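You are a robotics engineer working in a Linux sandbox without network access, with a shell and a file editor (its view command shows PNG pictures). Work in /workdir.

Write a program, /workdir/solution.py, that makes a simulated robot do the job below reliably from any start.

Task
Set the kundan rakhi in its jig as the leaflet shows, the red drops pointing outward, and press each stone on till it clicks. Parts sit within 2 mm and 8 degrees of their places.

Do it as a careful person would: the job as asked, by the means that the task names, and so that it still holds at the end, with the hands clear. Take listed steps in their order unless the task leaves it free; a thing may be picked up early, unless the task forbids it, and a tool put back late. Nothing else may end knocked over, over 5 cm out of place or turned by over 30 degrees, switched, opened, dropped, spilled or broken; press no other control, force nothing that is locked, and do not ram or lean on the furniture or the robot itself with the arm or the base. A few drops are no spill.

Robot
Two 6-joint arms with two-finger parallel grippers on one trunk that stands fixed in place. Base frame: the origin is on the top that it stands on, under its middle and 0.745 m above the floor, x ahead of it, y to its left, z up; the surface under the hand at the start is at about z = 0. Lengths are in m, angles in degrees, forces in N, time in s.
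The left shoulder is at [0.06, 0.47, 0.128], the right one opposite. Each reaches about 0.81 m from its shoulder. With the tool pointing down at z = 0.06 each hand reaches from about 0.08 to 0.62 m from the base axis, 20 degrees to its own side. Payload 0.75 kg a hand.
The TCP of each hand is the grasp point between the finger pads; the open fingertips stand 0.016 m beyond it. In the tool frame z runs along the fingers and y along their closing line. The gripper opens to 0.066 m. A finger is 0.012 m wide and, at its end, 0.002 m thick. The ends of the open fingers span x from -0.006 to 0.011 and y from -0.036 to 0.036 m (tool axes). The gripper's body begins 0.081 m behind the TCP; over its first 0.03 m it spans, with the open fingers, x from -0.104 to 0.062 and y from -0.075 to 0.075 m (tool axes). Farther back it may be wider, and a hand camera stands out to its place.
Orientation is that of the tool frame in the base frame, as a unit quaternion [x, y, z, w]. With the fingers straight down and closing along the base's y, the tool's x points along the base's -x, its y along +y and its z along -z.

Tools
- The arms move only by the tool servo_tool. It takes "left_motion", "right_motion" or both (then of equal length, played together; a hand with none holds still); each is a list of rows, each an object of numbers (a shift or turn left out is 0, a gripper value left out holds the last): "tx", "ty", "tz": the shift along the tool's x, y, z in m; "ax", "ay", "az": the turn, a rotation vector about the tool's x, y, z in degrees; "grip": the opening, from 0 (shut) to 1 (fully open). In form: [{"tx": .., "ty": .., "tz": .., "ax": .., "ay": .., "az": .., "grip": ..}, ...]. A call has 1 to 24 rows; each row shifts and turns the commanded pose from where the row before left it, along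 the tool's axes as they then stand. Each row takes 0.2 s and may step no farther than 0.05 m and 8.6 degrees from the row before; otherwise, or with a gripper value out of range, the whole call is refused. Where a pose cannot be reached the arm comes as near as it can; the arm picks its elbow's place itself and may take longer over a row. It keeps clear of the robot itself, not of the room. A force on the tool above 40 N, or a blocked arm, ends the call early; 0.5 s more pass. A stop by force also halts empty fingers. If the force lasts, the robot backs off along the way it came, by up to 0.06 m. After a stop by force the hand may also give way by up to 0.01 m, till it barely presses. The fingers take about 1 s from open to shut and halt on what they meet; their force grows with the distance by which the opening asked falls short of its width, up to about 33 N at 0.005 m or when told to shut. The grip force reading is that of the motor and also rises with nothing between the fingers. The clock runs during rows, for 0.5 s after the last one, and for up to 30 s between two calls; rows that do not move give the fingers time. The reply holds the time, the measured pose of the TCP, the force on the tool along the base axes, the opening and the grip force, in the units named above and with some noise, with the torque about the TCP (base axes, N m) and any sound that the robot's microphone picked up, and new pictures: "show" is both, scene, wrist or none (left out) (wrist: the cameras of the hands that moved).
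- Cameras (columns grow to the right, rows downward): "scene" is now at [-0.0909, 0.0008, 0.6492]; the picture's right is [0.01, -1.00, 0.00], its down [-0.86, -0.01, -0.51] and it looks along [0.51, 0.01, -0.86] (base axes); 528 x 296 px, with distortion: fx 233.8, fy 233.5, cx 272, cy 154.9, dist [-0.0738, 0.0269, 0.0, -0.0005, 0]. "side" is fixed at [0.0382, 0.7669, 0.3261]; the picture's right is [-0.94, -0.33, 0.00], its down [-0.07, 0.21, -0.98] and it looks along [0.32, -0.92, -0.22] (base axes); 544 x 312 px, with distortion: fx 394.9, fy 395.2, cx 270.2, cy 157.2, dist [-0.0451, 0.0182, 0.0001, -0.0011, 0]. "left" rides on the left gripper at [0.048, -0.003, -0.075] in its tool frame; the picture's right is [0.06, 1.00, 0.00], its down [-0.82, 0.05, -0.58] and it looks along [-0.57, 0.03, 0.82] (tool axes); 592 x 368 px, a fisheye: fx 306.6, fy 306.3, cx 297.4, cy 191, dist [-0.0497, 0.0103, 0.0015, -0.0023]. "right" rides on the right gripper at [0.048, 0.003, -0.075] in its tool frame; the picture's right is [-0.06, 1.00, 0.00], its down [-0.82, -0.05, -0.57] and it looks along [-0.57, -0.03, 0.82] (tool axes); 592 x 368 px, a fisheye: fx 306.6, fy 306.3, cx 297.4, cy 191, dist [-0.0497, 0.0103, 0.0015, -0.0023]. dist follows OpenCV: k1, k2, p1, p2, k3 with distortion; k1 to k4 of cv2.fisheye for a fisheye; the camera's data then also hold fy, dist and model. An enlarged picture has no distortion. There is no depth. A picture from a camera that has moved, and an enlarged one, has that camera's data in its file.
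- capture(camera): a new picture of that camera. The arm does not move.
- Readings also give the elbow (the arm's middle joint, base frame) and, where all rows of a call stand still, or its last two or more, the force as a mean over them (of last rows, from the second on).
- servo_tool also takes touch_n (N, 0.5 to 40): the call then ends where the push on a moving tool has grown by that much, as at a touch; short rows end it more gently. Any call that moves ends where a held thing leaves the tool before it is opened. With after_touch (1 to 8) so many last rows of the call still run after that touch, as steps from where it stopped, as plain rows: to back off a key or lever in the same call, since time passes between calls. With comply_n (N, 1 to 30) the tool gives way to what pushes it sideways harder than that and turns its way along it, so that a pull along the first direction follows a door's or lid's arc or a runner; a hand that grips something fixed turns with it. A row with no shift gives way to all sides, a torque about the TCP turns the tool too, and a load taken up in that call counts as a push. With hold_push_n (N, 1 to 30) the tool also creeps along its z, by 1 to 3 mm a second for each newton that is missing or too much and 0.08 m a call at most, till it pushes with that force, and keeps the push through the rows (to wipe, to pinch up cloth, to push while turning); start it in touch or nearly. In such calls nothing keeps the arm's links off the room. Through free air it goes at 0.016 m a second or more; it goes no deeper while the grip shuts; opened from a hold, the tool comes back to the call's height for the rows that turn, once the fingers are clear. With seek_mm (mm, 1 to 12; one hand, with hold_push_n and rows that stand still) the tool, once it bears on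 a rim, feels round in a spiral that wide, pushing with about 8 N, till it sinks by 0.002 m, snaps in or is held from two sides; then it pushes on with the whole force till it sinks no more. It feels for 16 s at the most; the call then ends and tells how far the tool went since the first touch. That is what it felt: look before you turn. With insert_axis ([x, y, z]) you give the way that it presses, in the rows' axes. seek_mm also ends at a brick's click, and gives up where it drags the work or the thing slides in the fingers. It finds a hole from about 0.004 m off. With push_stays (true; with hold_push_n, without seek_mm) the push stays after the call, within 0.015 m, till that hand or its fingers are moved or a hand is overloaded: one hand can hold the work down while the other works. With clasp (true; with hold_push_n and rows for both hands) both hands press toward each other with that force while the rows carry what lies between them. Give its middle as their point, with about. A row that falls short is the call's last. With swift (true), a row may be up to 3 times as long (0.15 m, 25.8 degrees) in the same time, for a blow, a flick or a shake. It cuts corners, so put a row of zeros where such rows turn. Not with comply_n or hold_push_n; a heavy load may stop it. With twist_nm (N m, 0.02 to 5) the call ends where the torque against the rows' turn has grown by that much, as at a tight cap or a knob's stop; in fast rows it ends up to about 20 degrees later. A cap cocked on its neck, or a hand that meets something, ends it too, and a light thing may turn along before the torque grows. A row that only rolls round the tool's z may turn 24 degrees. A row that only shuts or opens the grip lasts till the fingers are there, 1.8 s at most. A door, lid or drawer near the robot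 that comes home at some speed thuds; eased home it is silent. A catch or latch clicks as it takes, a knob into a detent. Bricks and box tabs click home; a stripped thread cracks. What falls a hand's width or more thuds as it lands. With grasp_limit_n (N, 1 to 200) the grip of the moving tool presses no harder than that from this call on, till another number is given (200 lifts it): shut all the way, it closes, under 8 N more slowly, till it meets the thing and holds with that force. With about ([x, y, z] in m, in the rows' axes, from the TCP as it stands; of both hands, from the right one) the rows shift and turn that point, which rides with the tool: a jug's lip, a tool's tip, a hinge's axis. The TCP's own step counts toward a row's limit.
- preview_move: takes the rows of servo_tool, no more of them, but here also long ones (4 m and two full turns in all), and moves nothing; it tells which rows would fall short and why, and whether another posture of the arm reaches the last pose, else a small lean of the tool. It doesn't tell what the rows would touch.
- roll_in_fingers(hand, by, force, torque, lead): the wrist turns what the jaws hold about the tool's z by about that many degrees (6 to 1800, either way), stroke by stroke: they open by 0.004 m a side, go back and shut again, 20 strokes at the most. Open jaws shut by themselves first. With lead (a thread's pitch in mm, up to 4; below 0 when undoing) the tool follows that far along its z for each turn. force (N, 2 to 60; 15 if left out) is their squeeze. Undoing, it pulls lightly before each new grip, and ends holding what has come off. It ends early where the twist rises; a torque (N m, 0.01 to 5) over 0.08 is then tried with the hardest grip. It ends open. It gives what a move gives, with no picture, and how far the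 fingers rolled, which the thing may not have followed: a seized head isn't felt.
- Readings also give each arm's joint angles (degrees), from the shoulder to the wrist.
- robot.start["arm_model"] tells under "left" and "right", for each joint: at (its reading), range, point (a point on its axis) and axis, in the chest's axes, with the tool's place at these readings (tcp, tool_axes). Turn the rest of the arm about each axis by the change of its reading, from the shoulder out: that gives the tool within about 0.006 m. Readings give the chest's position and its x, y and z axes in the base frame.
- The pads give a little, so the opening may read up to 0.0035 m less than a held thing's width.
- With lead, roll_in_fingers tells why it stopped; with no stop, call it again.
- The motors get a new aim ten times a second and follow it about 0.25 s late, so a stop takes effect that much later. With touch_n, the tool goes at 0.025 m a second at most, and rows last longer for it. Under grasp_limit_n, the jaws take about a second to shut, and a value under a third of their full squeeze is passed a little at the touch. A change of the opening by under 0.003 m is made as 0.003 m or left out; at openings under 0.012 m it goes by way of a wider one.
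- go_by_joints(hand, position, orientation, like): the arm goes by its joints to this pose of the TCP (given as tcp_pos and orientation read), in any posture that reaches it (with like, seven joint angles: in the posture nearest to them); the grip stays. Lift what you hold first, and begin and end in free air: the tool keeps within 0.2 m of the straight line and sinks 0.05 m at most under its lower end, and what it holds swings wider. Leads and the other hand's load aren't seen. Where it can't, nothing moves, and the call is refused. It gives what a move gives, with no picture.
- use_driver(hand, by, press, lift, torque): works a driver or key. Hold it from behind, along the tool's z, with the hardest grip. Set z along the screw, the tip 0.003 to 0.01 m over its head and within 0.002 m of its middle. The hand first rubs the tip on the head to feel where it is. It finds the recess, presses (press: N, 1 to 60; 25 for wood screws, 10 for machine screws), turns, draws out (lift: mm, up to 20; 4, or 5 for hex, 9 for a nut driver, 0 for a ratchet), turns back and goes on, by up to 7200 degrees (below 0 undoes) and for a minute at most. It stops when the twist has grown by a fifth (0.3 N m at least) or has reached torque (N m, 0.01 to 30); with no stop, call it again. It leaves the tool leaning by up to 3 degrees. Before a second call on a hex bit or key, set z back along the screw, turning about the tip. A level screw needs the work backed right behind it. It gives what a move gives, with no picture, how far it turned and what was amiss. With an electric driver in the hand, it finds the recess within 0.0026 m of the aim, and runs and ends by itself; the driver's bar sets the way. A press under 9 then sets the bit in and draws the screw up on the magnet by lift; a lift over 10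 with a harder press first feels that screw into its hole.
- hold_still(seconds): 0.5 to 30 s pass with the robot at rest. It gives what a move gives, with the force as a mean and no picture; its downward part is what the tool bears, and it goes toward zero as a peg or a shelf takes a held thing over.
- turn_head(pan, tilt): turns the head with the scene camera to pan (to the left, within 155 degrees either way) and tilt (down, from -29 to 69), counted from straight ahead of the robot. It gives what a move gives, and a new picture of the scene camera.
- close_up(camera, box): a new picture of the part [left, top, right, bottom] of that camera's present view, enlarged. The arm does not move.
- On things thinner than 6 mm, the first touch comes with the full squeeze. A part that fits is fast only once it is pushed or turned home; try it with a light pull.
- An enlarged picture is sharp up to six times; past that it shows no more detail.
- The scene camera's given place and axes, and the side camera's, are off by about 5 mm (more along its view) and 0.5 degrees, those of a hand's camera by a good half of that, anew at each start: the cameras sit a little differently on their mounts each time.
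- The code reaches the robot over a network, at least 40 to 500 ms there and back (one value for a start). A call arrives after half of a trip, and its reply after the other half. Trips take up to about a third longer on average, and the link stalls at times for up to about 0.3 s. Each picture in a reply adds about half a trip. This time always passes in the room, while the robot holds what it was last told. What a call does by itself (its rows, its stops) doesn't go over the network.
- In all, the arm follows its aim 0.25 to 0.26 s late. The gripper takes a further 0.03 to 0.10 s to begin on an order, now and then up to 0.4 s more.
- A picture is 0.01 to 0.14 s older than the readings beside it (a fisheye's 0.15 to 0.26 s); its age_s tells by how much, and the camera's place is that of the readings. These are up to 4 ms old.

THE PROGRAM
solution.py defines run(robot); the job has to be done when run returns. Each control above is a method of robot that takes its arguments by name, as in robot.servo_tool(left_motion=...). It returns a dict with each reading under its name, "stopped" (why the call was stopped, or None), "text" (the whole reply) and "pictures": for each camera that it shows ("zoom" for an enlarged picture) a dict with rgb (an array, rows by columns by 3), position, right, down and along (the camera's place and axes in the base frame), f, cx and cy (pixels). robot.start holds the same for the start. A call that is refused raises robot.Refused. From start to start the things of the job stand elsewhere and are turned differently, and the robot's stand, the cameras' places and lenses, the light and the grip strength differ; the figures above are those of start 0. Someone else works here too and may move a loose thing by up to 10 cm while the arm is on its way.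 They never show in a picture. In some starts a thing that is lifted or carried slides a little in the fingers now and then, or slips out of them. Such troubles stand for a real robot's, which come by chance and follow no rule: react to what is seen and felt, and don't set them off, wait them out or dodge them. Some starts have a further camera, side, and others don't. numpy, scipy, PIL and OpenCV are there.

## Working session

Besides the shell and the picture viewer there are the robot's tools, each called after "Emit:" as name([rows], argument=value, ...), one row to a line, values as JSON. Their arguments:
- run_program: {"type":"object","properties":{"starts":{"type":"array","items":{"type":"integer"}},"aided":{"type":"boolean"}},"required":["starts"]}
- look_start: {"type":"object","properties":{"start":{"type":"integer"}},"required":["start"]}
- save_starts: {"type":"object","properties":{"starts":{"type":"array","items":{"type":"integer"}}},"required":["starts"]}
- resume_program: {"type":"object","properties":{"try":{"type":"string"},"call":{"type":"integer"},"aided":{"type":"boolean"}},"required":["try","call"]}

Start 0 reads:
t: 0.0
left_tcp_pos: [0.3254, 0.1351, 0.2313]
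left_orientation: [0.003, 1.0, 0.007, -0.005]
left_wrist_force: [0.1, 0.5, 0.4]
left_moment: [-0.03, -0.01, 0.01]
left_width: 0.0659
left_gripper_force: 0.1
left_joint angles: [51.6, 14.4, 0.0, 70.4, 0.0, 96.2, 51.2]
left_elbow: [0.142, 0.3661, 0.4041]
right_tcp_pos: [0.3406, -0.0914, 0.2304]
right_orientation: [-0.002, 1.0, -0.008, -0.005]
right_wrist_force: [0.2, 0.6, 0.7]
right_moment: [0.03, 0.03, -0.01]
right_width: 0.0659
right_gripper_force: 0.0
right_joint angles: [53.5, 24.8, 0.0, 54.8, 0.0, 101.6, 53.2]
right_elbow: [0.1668, -0.325, 0.3752]
chest position: [0.0001, -0.0001, 0.1282]
chest axes: [[1.0, 0.0004, 0.0], [-0.0004, 1.0, 0.0], [0.0, 0.0, 1.0]]
head pan, tilt: [0.7, 59.5]
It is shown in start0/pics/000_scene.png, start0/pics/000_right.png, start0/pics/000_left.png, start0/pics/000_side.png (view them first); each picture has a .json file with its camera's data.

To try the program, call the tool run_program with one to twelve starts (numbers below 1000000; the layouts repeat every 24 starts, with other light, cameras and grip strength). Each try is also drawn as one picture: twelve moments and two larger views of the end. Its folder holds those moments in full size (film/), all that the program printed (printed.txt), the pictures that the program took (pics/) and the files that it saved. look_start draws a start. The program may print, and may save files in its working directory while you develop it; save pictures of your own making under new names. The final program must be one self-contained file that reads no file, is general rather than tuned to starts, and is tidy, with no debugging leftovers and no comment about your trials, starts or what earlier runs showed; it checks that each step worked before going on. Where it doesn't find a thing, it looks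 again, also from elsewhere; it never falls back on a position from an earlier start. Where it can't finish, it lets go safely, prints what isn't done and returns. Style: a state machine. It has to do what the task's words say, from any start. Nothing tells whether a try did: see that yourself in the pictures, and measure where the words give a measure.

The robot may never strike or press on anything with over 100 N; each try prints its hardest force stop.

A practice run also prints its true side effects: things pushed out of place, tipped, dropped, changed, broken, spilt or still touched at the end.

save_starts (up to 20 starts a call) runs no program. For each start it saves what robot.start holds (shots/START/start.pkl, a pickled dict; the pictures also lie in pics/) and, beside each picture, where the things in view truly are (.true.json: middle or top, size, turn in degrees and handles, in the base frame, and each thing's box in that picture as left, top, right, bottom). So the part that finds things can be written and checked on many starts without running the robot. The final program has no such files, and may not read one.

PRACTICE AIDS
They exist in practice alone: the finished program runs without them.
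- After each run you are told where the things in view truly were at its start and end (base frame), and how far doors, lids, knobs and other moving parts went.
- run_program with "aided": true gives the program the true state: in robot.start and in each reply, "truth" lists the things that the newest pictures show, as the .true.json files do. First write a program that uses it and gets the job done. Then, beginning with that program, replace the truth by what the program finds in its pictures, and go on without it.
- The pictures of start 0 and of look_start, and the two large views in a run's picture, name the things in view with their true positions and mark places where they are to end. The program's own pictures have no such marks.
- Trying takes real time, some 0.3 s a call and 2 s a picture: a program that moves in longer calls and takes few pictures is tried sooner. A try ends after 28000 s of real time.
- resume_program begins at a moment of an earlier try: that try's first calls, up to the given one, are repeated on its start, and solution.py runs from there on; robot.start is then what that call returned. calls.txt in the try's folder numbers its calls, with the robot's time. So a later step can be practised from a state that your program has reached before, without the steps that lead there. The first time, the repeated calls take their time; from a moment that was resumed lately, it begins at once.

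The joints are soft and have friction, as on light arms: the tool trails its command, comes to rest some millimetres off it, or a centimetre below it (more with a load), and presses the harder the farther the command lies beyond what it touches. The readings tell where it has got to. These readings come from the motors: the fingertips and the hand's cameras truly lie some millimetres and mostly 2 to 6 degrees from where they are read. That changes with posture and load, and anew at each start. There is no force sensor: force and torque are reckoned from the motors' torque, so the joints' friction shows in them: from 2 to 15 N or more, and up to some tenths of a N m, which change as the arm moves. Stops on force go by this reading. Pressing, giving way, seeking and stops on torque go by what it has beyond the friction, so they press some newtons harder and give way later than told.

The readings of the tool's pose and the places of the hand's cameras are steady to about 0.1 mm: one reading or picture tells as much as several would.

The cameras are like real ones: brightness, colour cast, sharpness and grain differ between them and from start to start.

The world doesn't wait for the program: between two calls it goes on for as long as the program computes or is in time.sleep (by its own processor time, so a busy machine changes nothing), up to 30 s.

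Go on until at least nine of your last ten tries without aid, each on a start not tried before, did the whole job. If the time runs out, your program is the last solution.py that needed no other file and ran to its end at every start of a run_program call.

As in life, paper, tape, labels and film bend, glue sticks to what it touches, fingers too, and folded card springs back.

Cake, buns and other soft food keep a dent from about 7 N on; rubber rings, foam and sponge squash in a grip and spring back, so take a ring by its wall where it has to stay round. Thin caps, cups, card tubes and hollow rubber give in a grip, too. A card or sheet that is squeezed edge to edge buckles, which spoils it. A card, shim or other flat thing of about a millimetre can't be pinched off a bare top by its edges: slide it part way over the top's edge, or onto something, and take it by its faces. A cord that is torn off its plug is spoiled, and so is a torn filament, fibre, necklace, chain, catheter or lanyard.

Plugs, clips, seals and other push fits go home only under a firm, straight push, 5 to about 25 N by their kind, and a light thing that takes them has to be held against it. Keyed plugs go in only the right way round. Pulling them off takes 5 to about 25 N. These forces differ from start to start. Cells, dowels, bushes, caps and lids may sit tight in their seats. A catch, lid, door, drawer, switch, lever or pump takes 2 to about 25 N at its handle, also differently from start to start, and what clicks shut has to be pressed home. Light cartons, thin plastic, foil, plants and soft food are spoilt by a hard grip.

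```bash
cd /workdir; ls -laR . | head -50; cat start0/pics/*.json; nproc; free -g; python3 -V
```

```text
.:
total 16
drwxr-xr-x  4 agent agent 4096 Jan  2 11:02 .
drwxr-xr-x 22 root  root  4096 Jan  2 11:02 ..
drwxr-xr-x  2 agent agent 4096 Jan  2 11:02 pics
drwxr-xr-x  3 agent agent 4096 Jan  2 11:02 start0

./pics:
total 8
drwxr-xr-x 2 agent agent 4096 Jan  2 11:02 .
drwxr-xr-x 4 agent agent 4096 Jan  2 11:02 ..

./start0:
total 12
drwxr-xr-x 3 agent agent 4096 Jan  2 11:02 .
drwxr-xr-x 4 agent agent 4096 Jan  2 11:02 ..
drwxr-xr-x 2 agent agent 4096 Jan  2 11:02 pics

./start0/pics:
total 1184
drwxr-xr-x 2 agent agent   4096 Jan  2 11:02 .
drwxr-xr-x 3 agent agent   4096 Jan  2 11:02 ..
-rw-r--r-- 1 agent agent    275 Jan  1  1970 000_left.json
-rw-r--r-- 1 agent agent 296361 Jan  1  1970 000_left.png
-rw-r--r-- 1 agent agent    278 Jan  1  1970 000_right.json
-rw-r--r-- 1 agent agent 335151 Jan  1  1970 000_right.png
-rw-r--r-- 1 agent agent    275 Jan  1  1970 000_scene.json
-rw-r--r-- 1 agent agent 254263 Jan  1  1970 000_scene.png
-rw-r--r-- 1 agent agent    278 Jan  1  1970 000_side.json
-rw-r--r-- 1 agent agent 291790 Jan  1  1970 000_side.png
{"position": [0.2793, 0.1312, 0.3061], "right": [-0.0553, 0.9984, 0.0137], "down": [0.8225, 0.0377, 0.5674], "along": [0.5659, 0.0426, -0.8233], "f": 306.6, "cx": 297.4, "cy": 191.0, "fy": 306.3, "dist": [-0.0497, 0.0103, 0.0015, -0.0023], "model": "fisheye", "age_s": 0.233}{"position": [0.2933, -0.0884, 0.3056], "right": [0.0548, 0.9983, -0.0166], "down": [0.8228, -0.0357, 0.5673], "along": [0.5658, -0.0448, -0.8233], "f": 306.6, "cx": 297.4, "cy": 191.0, "fy": 306.3, "dist": [-0.0497, 0.0103, 0.0015, -0.0023], "model": "fisheye", "age_s": 0.237}{"position": [-0.0909, 0.0008, 0.6492], "right": [0.0129, -0.9999, 0.0], "down":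 [-0.8612, -0.0111, -0.5081], "along": [0.5081, 0.0065, -0.8613], "f": 233.8, "cx": 272.0, "cy": 154.9, "fy": 233.5, "dist": [-0.0738, 0.0269, 0.0, -0.0005, 0], "model": "radial", "age_s": 0.114}{"position": [0.0382, 0.7669, 0.3261], "right": [-0.9449, -0.3274, 0.0], "down": [-0.0721, 0.2081, -0.9755], "along": [0.3193, -0.9217, -0.2202], "f": 394.9, "cx": 270.2, "cy": 157.2, "fy": 395.2, "dist": [-0.0451, 0.0182, 0.0001, -0.0011, 0], "model": "radial", "age_s": 0.124}2
               total        used        free      shared  buff/cache   available
Mem:               3           0           3           0           0           3
Swap:              0           0           0
Python 3.13.15
```

View /workdir/start0/pics/000_scene.png

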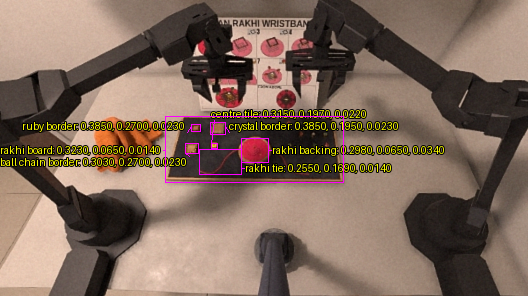

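View /workdir/start0/pics/000_right.png

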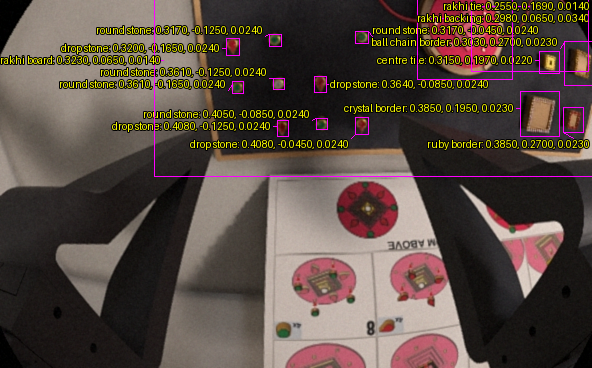

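View /workdir/start0/pics/000_left.png

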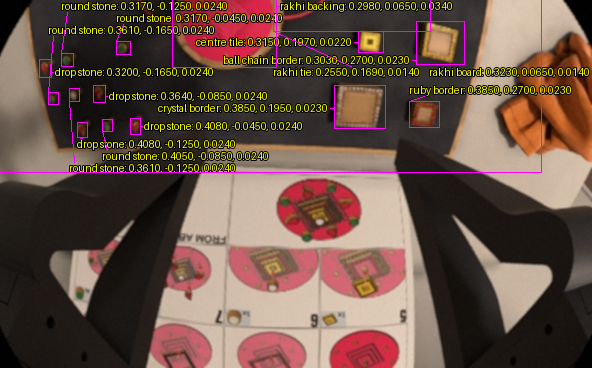

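View /workdir/start0/pics/000_side.png

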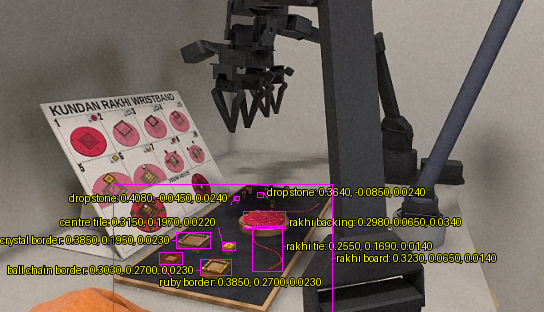

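Emit:
save_starts(starts=[0,1,2,3,4,5,6,7,8,9,10,11])

```text
shots/0: start.pkl, pics/000_scene.true.json, pics/000_right.true.json, pics/000_left.true.json, pics/000_side.true.json
shots/1: start.pkl, pics/000_scene.true.json, pics/000_right.true.json, pics/000_left.true.json, pics/000_side.true.json
shots/2: start.pkl, pics/000_scene.true.json, pics/000_right.true.json, pics/000_left.true.json, pics/000_side.true.json
shots/3: start.pkl, pics/000_scene.true.json, pics/000_right.true.json, pics/000_left.true.json, pics/000_side.true.json
shots/4: start.pkl, pics/000_scene.true.json, pics/000_right.true.json, pics/000_left.true.json, pics/000_side.true.json
shots/5: start.pkl, pics/000_scene.true.json, pics/000_right.true.json, pics/000_left.true.json, pics/000_side.true.json
shots/6: start.pkl, pics/000_scene.true.json, pics/000_right.true.json, pics/000_left.true.json, pics/000_side.true.json
shots/7: start.pkl, pics/000_scene.true.json, pics/000_right.true.json, pics/000_left.true.json, pics/000_side.true.json
shots/8: start.pkl, pics/000_scene.true.json, pics/000_right.true.json, pics/000_left.true.json, pics/000_side.true.json
shots/9: start.pkl, pics/000_scene.true.json, pics/000_right.true.json, pics/000_left.true.json, pics/000_side.true.json
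shots/10: start.pkl, pics/000_scene.true.json, pics/000_right.true.json, pics/000_left.true.json, pics/000_side.true.json
shots/11: start.pkl, pics/000_scene.true.json, pics/000_right.true.json, pics/000_left.true.json, pics/000_side.true.json
```

Emit:
look_start(start=1)

```text
t: 0.0
left_tcp_pos: [0.3371, 0.1018, 0.2312]
left_orientation: [0.003, 1.0, 0.006, -0.005]
left_wrist_force: [-0.2, -0.2, 1.5]
left_moment: [0.04, 0.01, -0.02]
left_width: 0.066
left_gripper_force: 0.1
left_joint angles: [53.0, 22.0, 0.0, 58.9, 0.1, 100.0, 52.7]
left_elbow: [0.1611, 0.3361, 0.3839]
right_tcp_pos: [0.3523, -0.2223, 0.2316]
right_orientation: [-0.003, 1.0, -0.004, -0.007]
right_wrist_force: [-0.2, 0.0, -0.4]
right_moment: [-0.04, 0.0, 0.03]
right_width: 0.066
right_gripper_force: 0.0
right_joint angles: [40.2, 5.3, 0.0, 82.8, 0.2, 92.9, 39.9]
right_elbow: [0.126, -0.4138, 0.421]
chest position: [0.0002, 0.0001, 0.1276]
chest axes: [[1.0, 0.0, 0.0], [0.0, 1.0, 0.0], [0.0, 0.0, 1.0]]
head pan, tilt: [8.3, 60.3]
pictures: runs/002_start1/pics/000_scene.png, runs/002_start1/pics/000_right.png, runs/002_start1/pics/000_left.png, runs/002_start1/pics/000_side.png
```

```bash
cd /workdir; cat shots/0/pics/000_scene.true.json; echo; cat shots/0/pics/000_right.true.json; echo; python3 -c "
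import pickle
d=pickle.load(open('shots/0/start.pkl','rb'))
for k,v in d.items():
    if k=='pictures':
        for c,p in v.items(): print(c,{a:(b if a!='rgb' else b.shape) for a,b in p.items()})
    else: print(k,':',v)
"; pip list 2>/dev/null
```

```text
{"time_s": 0.0, "things": [{"name": "crystal border", "centre": [0.385, 0.195, 0.023], "size": [0.044, 0.044, 0.005], "yaw": -90.0, "tilt": 0, "foot_top_z": [0.02, 0.025], "box": [210, 122, 225, 134]}, {"name": "ball chain border", "centre": [0.303, 0.27, 0.023], "size": [0.035, 0.035, 0.005], "yaw": -90.0, "tilt": 0, "foot_top_z": [0.02, 0.025], "box": [185, 143, 198, 153]}, {"name": "ruby border", "centre": [0.385, 0.27, 0.023], "size": [0.026, 0.026, 0.005], "yaw": -90.0, "tilt": 0, "foot_top_z": [0.02, 0.025], "box": [191, 124, 200, 131]}, {"name": "centre tile", "centre": [0.315, 0.197, 0.022], "size": [0.017, 0.017, 0.004], "yaw": -90.0, "tilt": 0, "foot_top_z": [0.02, 0.024], "box": [211, 143, 217, 148]}, {"name": "drop stone", "centre": [0.408, -0.045, 0.024], "size": [0.016, 0.01, 0.008], "yaw": 0.0, "tilt": 0, "foot_top_z": [0.02, 0.028]}, {"name": "drop stone", "centre": [0.408, -0.125, 0.024], "size": [0.016, 0.01, 0.008], "yaw": 0.0, "tilt": 0, "foot_top_z": [0.02, 0.028]}, {"name": "drop stone", "centre": [0.364, -0.085, 0.024], "size": [0.016, 0.01, 0.008], "yaw": 0.0, "tilt": 0, "foot_top_z": [0.02, 0.028]}, {"name": "drop stone", "centre": [0.32, -0.165, 0.024], "size": [0.016, 0.01, 0.008], "yaw": 0.0, "tilt": 0, "foot_top_z": [0.02, 0.028]}, {"name": "round stone", "centre": [0.405, -0.085, 0.024], "size": [0.01, 0.01, 0.008], "yaw": -90.0, "tilt": 0, "foot_top_z": [0.02, 0.028]}, {"name": "round stone", "centre": [0.361, -0.165, 0.024], "size": [0.01, 0.01, 0.008], "yaw": -90.0, "tilt": 0, "foot_top_z":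 [0.02, 0.028]}, {"name": "round stone", "centre": [0.317, -0.045, 0.024], "size": [0.01, 0.01, 0.008], "yaw": -90.0, "tilt": 0, "foot_top_z": [0.02, 0.028]}, {"name": "round stone", "centre": [0.317, -0.125, 0.024], "size": [0.01, 0.01, 0.008], "yaw": -90.0, "tilt": 0, "foot_top_z": [0.02, 0.028]}, {"name": "round stone", "centre": [0.361, -0.125, 0.024], "size": [0.01, 0.01, 0.008], "yaw": -90.0, "tilt": 0, "foot_top_z": [0.02, 0.028]}, {"name": "rakhi backing", "centre": [0.298, 0.065, 0.034], "size": [0.086, 0.086, 0.019], "yaw": -90.0, "tilt": 0, "foot_top_z": [0.024, 0.043], "box": [241, 138, 268, 162]}, {"name": "rakhi tie", "centre": [0.255, 0.169, 0.014], "corners": [[0.219, 0.208, 0.011], [0.298, 0.108, 0.026], [0.298, 0.108, 0.026], [0.229, 0.234, 0.011]], "top_z": 0.027, "box": [199, 149, 241, 174]}, {"name": "rakhi board", "centre": [0.323, 0.065, 0.014], "size": [0.54, 0.25, 0.027], "yaw": -90.0, "tilt": 0, "foot_top_z": [0.0, 0.027], "box": [165, 116, 343, 182]}]}
{"time_s": 0.0, "things": [{"name": "crystal border", "centre": [0.385, 0.195, 0.023], "size": [0.044, 0.044, 0.005], "yaw": -90.0, "tilt": 0, "foot_top_z": [0.02, 0.025], "box": [520, 91, 559, 136]}, {"name": "ball chain border", "centre": [0.303, 0.27, 0.023], "size": [0.035, 0.035, 0.005], "yaw": -90.0, "tilt": 0, "foot_top_z": [0.02, 0.025], "box": [564, 41, 598, 85]}, {"name": "ruby border", "centre": [0.385, 0.27, 0.023], "size": [0.026, 0.026, 0.005], "yaw": -90.0, "tilt": 0, "foot_top_z": [0.02, 0.025], "box": [563, 107, 583, 132]}, {"name": "centre tile", "centre": [0.315, 0.197, 0.022], "size": [0.017, 0.017, 0.004], "yaw": -90.0, "tilt": 0, "foot_top_z": [0.02, 0.024], "box": [539, 51, 559, 73]}, {"name": "drop stone", "centre": [0.408, -0.045, 0.024], "size": [0.016, 0.01, 0.008], "yaw":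 0.0, "tilt": 0, "foot_top_z": [0.02, 0.028], "box": [355, 117, 368, 134]}, {"name": "drop stone", "centre": [0.408, -0.125, 0.024], "size": [0.016, 0.01, 0.008], "yaw": 0.0, "tilt": 0, "foot_top_z": [0.02, 0.028], "box": [277, 120, 288, 136]}, {"name": "drop stone", "centre": [0.364, -0.085, 0.024], "size": [0.016, 0.01, 0.008], "yaw": 0.0, "tilt": 0, "foot_top_z": [0.02, 0.028], "box": [314, 76, 326, 92]}, {"name": "drop stone", "centre": [0.32, -0.165, 0.024], "size": [0.016, 0.01, 0.008], "yaw": 0.0, "tilt": 0, "foot_top_z": [0.02, 0.028], "box": [226, 38, 239, 55]}, {"name": "round stone", "centre": [0.405, -0.085, 0.024], "size": [0.01, 0.01, 0.008], "yaw": -90.0, "tilt": 0, "foot_top_z": [0.02, 0.028], "box": [316, 118, 327, 129]}, {"name": "round stone", "centre": [0.361, -0.165, 0.024], "size": [0.01, 0.01, 0.008], "yaw": -90.0, "tilt": 0, "foot_top_z": [0.02, 0.028], "box": [232, 81, 243, 93]}, {"name": "round stone", "centre": [0.317, -0.045, 0.024], "size": [0.01, 0.01, 0.008], "yaw": -90.0, "tilt": 0, "foot_top_z": [0.02, 0.028], "box": [355, 31, 368, 43]}, {"name": "round stone", "centre": [0.317, -0.125, 0.024], "size": [0.01, 0.01, 0.008], "yaw": -90.0, "tilt": 0, "foot_top_z": [0.02, 0.028], "box": [269, 34, 281, 46]}, {"name": "round stone", "centre": [0.361, -0.125, 0.024], "size": [0.01, 0.01, 0.008], "yaw": -90.0, "tilt": 0, "foot_top_z": [0.02, 0.028], "box": [273, 78, 284, 89]}, {"name": "rakhi backing", "centre": [0.298, 0.065, 0.034], "size": [0.086, 0.086, 0.019], "yaw": -90.0, "tilt": 0, "foot_top_z": [0.024, 0.043], "box": [417, -24, 512, 79]}, {"name": "rakhi tie", "centre": [0.255, 0.169, 0.014], "corners": [[0.219, 0.208, 0.011], [0.298, 0.108, 0.026], [0.298, 0.108, 0.026], [0.229, 0.234, 0.011]], "top_z": 0.027, "box": [471, -46, 588, 71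]}, {"name": "rakhi board", "centre": [0.323, 0.065, 0.014], "size": [0.54, 0.25, 0.027], "yaw": -90.0, "tilt": 0, "foot_top_z": [0.0, 0.027], "box": [154, -85, 628, 176]}]}
stopped : None
text : t: 0.0
left_tcp_pos: [0.3254, 0.1351, 0.2313]
left_orientation: [0.003, 1.0, 0.007, -0.005]
left_wrist_force: [0.1, 0.5, 0.4]
left_moment: [-0.03, -0.01, 0.01]
left_width: 0.0659
left_gripper_force: 0.1
left_joint angles: [51.6, 14.4, 0.0, 70.4, 0.0, 96.2, 51.2]
left_elbow: [0.142, 0.3661, 0.4041]
right_tcp_pos: [0.3406, -0.0914, 0.2304]
right_orientation: [-0.002, 1.0, -0.008, -0.005]
right_wrist_force: [0.2, 0.6, 0.7]
right_moment: [0.03, 0.03, -0.01]
right_width: 0.0659
right_gripper_force: 0.0
right_joint angles: [53.5, 24.8, 0.0, 54.8, 0.0, 101.6, 53.2]
right_elbow: [0.1668, -0.325, 0.3752]
chest position: [0.0001, -0.0001, 0.1282]
chest axes: [[1.0, 0.0004, 0.0], [-0.0004, 1.0, 0.0], [0.0, 0.0, 1.0]]
head pan, tilt: [0.7, 59.5]
t : 0.0
left_tcp_pos : [0.3254, 0.1351, 0.2313]
left_orientation : [0.003, 1.0, 0.007, -0.005]
left_wrist_force : [0.1, 0.5, 0.4]
left_moment : [-0.03, -0.01, 0.01]
left_width : 0.0659
left_gripper_force : 0.1
left_joint angles : [51.6, 14.4, 0.0, 70.4, 0.0, 96.2, 51.2]
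left_elbow : [0.142, 0.3661, 0.4041]
right_tcp_pos : [0.3406, -0.0914, 0.2304]
right_orientation : [-0.002, 1.0, -0.008, -0.005]
right_wrist_force : [0.2, 0.6, 0.7]
right_moment : [0.03, 0.03, -0.01]
right_width : 0.0659
right_gripper_force : 0.0
right_joint angles : [53.5, 24.8, 0.0, 54.8, 0.0, 101.6, 53.2]
right_elbow : [0.1668, -0.325, 0.3752]
chest position : [0.0001, -0.0001, 0.1282]
chest axes : [[1.0, 0.0004, 0.0], [-0.0004, 1.0, 0.0], [0.0, 0.0, 1.0]]
head pan, tilt : [0.7, 59.5]
scene {'position': array([-0.0909,  0.0008,  0.6492]), 'right': array([ 0.0129, -0.9999,  0.    ]), 'down': array([-0.8612, -0.0111, -0.5081]), 'along': array([ 0.5081,  0.0065, -0.8613]), 'f': 233.8, 'cx': 272.0, 'cy': 154.9, 'fy': 233.5, 'dist': array([-0.0738,  0.0269,  0.    , -0.0005,  0.    ]), 'model': 'radial', 'age_s': 0.114, 'rgb': (296, 528, 3)}
right {'position': array([ 0.2933, -0.0884,  0.3056]), 'right': array([ 0.0548,  0.9983, -0.0166]), 'down': array([ 0.8228, -0.0357,  0.5673]), 'along': array([ 0.5658, -0.0448, -0.8233]), 'f': 306.6, 'cx': 297.4, 'cy': 191.0, 'fy': 306.3, 'dist': array([-0.0497,  0.0103,  0.0015, -0.0023]), 'model': 'fisheye', 'age_s': 0.237, 'rgb': (368, 592, 3)}
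left {'position': array([0.2793, 0.1312, 0.3061]), 'right': array([-0.0553,  0.9984,  0.0137]), 'down': array([0.8225, 0.0377, 0.5674]), 'along': array([ 0.5659,  0.0426, -0.8233]), 'f': 306.6, 'cx': 297.4, 'cy': 191.0, 'fy': 306.3, 'dist': array([-0.0497,  0.0103,  0.0015, -0.0023]), 'model': 'fisheye', 'age_s': 0.233, 'rgb': (368, 592, 3)}
side {'position': array([0.0382, 0.7669, 0.3261]), 'right': array([-0.9449, -0.3274,  0.    ]), 'down': array([-0.0721,  0.2081, -0.9755]), 'along': array([ 0.3193, -0.9217, -0.2202]), 'f': 394.9, 'cx': 270.2, 'cy': 157.2, 'fy': 395.2, 'dist': array([-0.0451,  0.0182,  0.0001, -0.0011,  0.    ]), 'model': 'radial', 'age_s': 0.124, 'rgb': (312, 544, 3)}
arm_model : {'left': {'at': [51.6, 14.4, 0.0, 70.41, 0.01, 96.21, 51.25], 'range': [[-175.0, 175.0], [-104.0, 70.0], [0.0, 0.0], [2.0, 178.0], [-175.0, 175.0], [-105.0, 126.0], [-175.0, 175.0]], 'point': [[0.06, 0.47, -0.048], [0.06, 0.47, 0.0], [0.06, 0.47, 0.0], [0.1422, 0.3663, 0.2758], [0.2659, 0.2102, 0.2939], [0.3277, 0.1322, 0.303], [0.3266, 0.1336, 0.1982]], 'axis': [[0.0, 0.0, -1.0], [0.7837, 0.6211, 0.0], [0.0, 0.0, 0.0], [0.7837, 0.6211, 0.0], [-0.6186, 0.7805, -0.0905], [0.7837, 0.6211, -0.0002], [0.0111, -0.0138, 0.9998]], 'slides': [False, False, False, False, False, False, False], 'tcp': [0.3256, 0.1349, 0.1033], 'tool_axes': [[-0.9999, 0.0053, 0.0104], [0.0055, 0.9999, 0.0137], [-0.0104, 0.0138, -0.9999]]}, 'right': {'at': [53.47, 24.77, 0.0, 54.75, 0.0, 101.6, 53.21], 'range': [[-175.0, 175.0], [-104.0, 70.0], [0.0, 0.0], [2.0, 178.0], [-175.0, 175.0], [-105.0, 126.0], [-175.0, 175.0]], 'point': [[0.06, -0.47, -0.048], [0.06, -0.47, 0.0], [0.06, -0.47, 0.0], [0.167, -0.3256, 0.2475], [0.284, -0.1675, 0.2839], [0.3426, -0.0885, 0.3021], [0.3414, -0.0901, 0.1974]], 'axis':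 [[0.0, 0.0, 1.0], [-0.8036, 0.5952, 0.0], [0.0, 0.0, 0.0], [-0.8036, 0.5952, 0.0], [0.5853, 0.7902, 0.182], [-0.8036, 0.5952, 0.0], [-0.0116, -0.0156, -0.9998]], 'slides': [False, False, False, False, False, False, False], 'tcp': [0.3403, -0.0916, 0.1024], 'tool_axes': [[-0.9999, -0.0038, 0.0109], [-0.0039, 0.9999, -0.0155], [-0.0108, -0.0156, -0.9998]]}}
```

View /workdir/runs/002_start1/pics/000_scene.png

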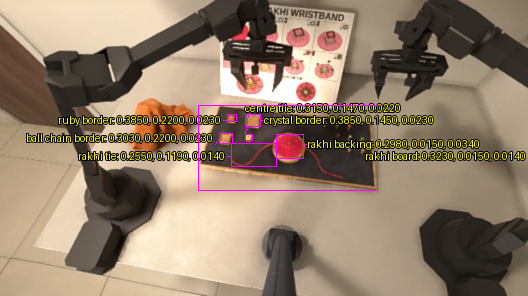

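Emit:
save_starts(starts=[12,13,14,15,16,17,18,19,20,21,22,23])

```text
shots/12: start.pkl, pics/000_scene.true.json, pics/000_right.true.json, pics/000_left.true.json, pics/000_side.true.json
shots/13: start.pkl, pics/000_scene.true.json, pics/000_right.true.json, pics/000_left.true.json, pics/000_side.true.json
shots/14: start.pkl, pics/000_scene.true.json, pics/000_right.true.json, pics/000_left.true.json, pics/000_side.true.json
shots/15: start.pkl, pics/000_scene.true.json, pics/000_right.true.json, pics/000_left.true.json, pics/000_side.true.json
shots/16: start.pkl, pics/000_scene.true.json, pics/000_right.true.json, pics/000_left.true.json, pics/000_side.true.json
shots/17: start.pkl, pics/000_scene.true.json, pics/000_right.true.json, pics/000_left.true.json, pics/000_side.true.json
shots/18: start.pkl, pics/000_scene.true.json, pics/000_right.true.json, pics/000_left.true.json, pics/000_side.true.json
shots/19: start.pkl, pics/000_scene.true.json, pics/000_right.true.json, pics/000_left.true.json, pics/000_side.true.json
shots/20: start.pkl, pics/000_scene.true.json, pics/000_right.true.json, pics/000_left.true.json, pics/000_side.true.json
shots/21: start.pkl, pics/000_scene.true.json, pics/000_right.true.json, pics/000_left.true.json, pics/000_side.true.json
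shots/22: start.pkl, pics/000_scene.true.json, pics/000_right.true.json, pics/000_left.true.json, pics/000_side.true.json
shots/23: start.pkl, pics/000_scene.true.json, pics/000_right.true.json, pics/000_left.true.json, pics/000_side.true.json
```

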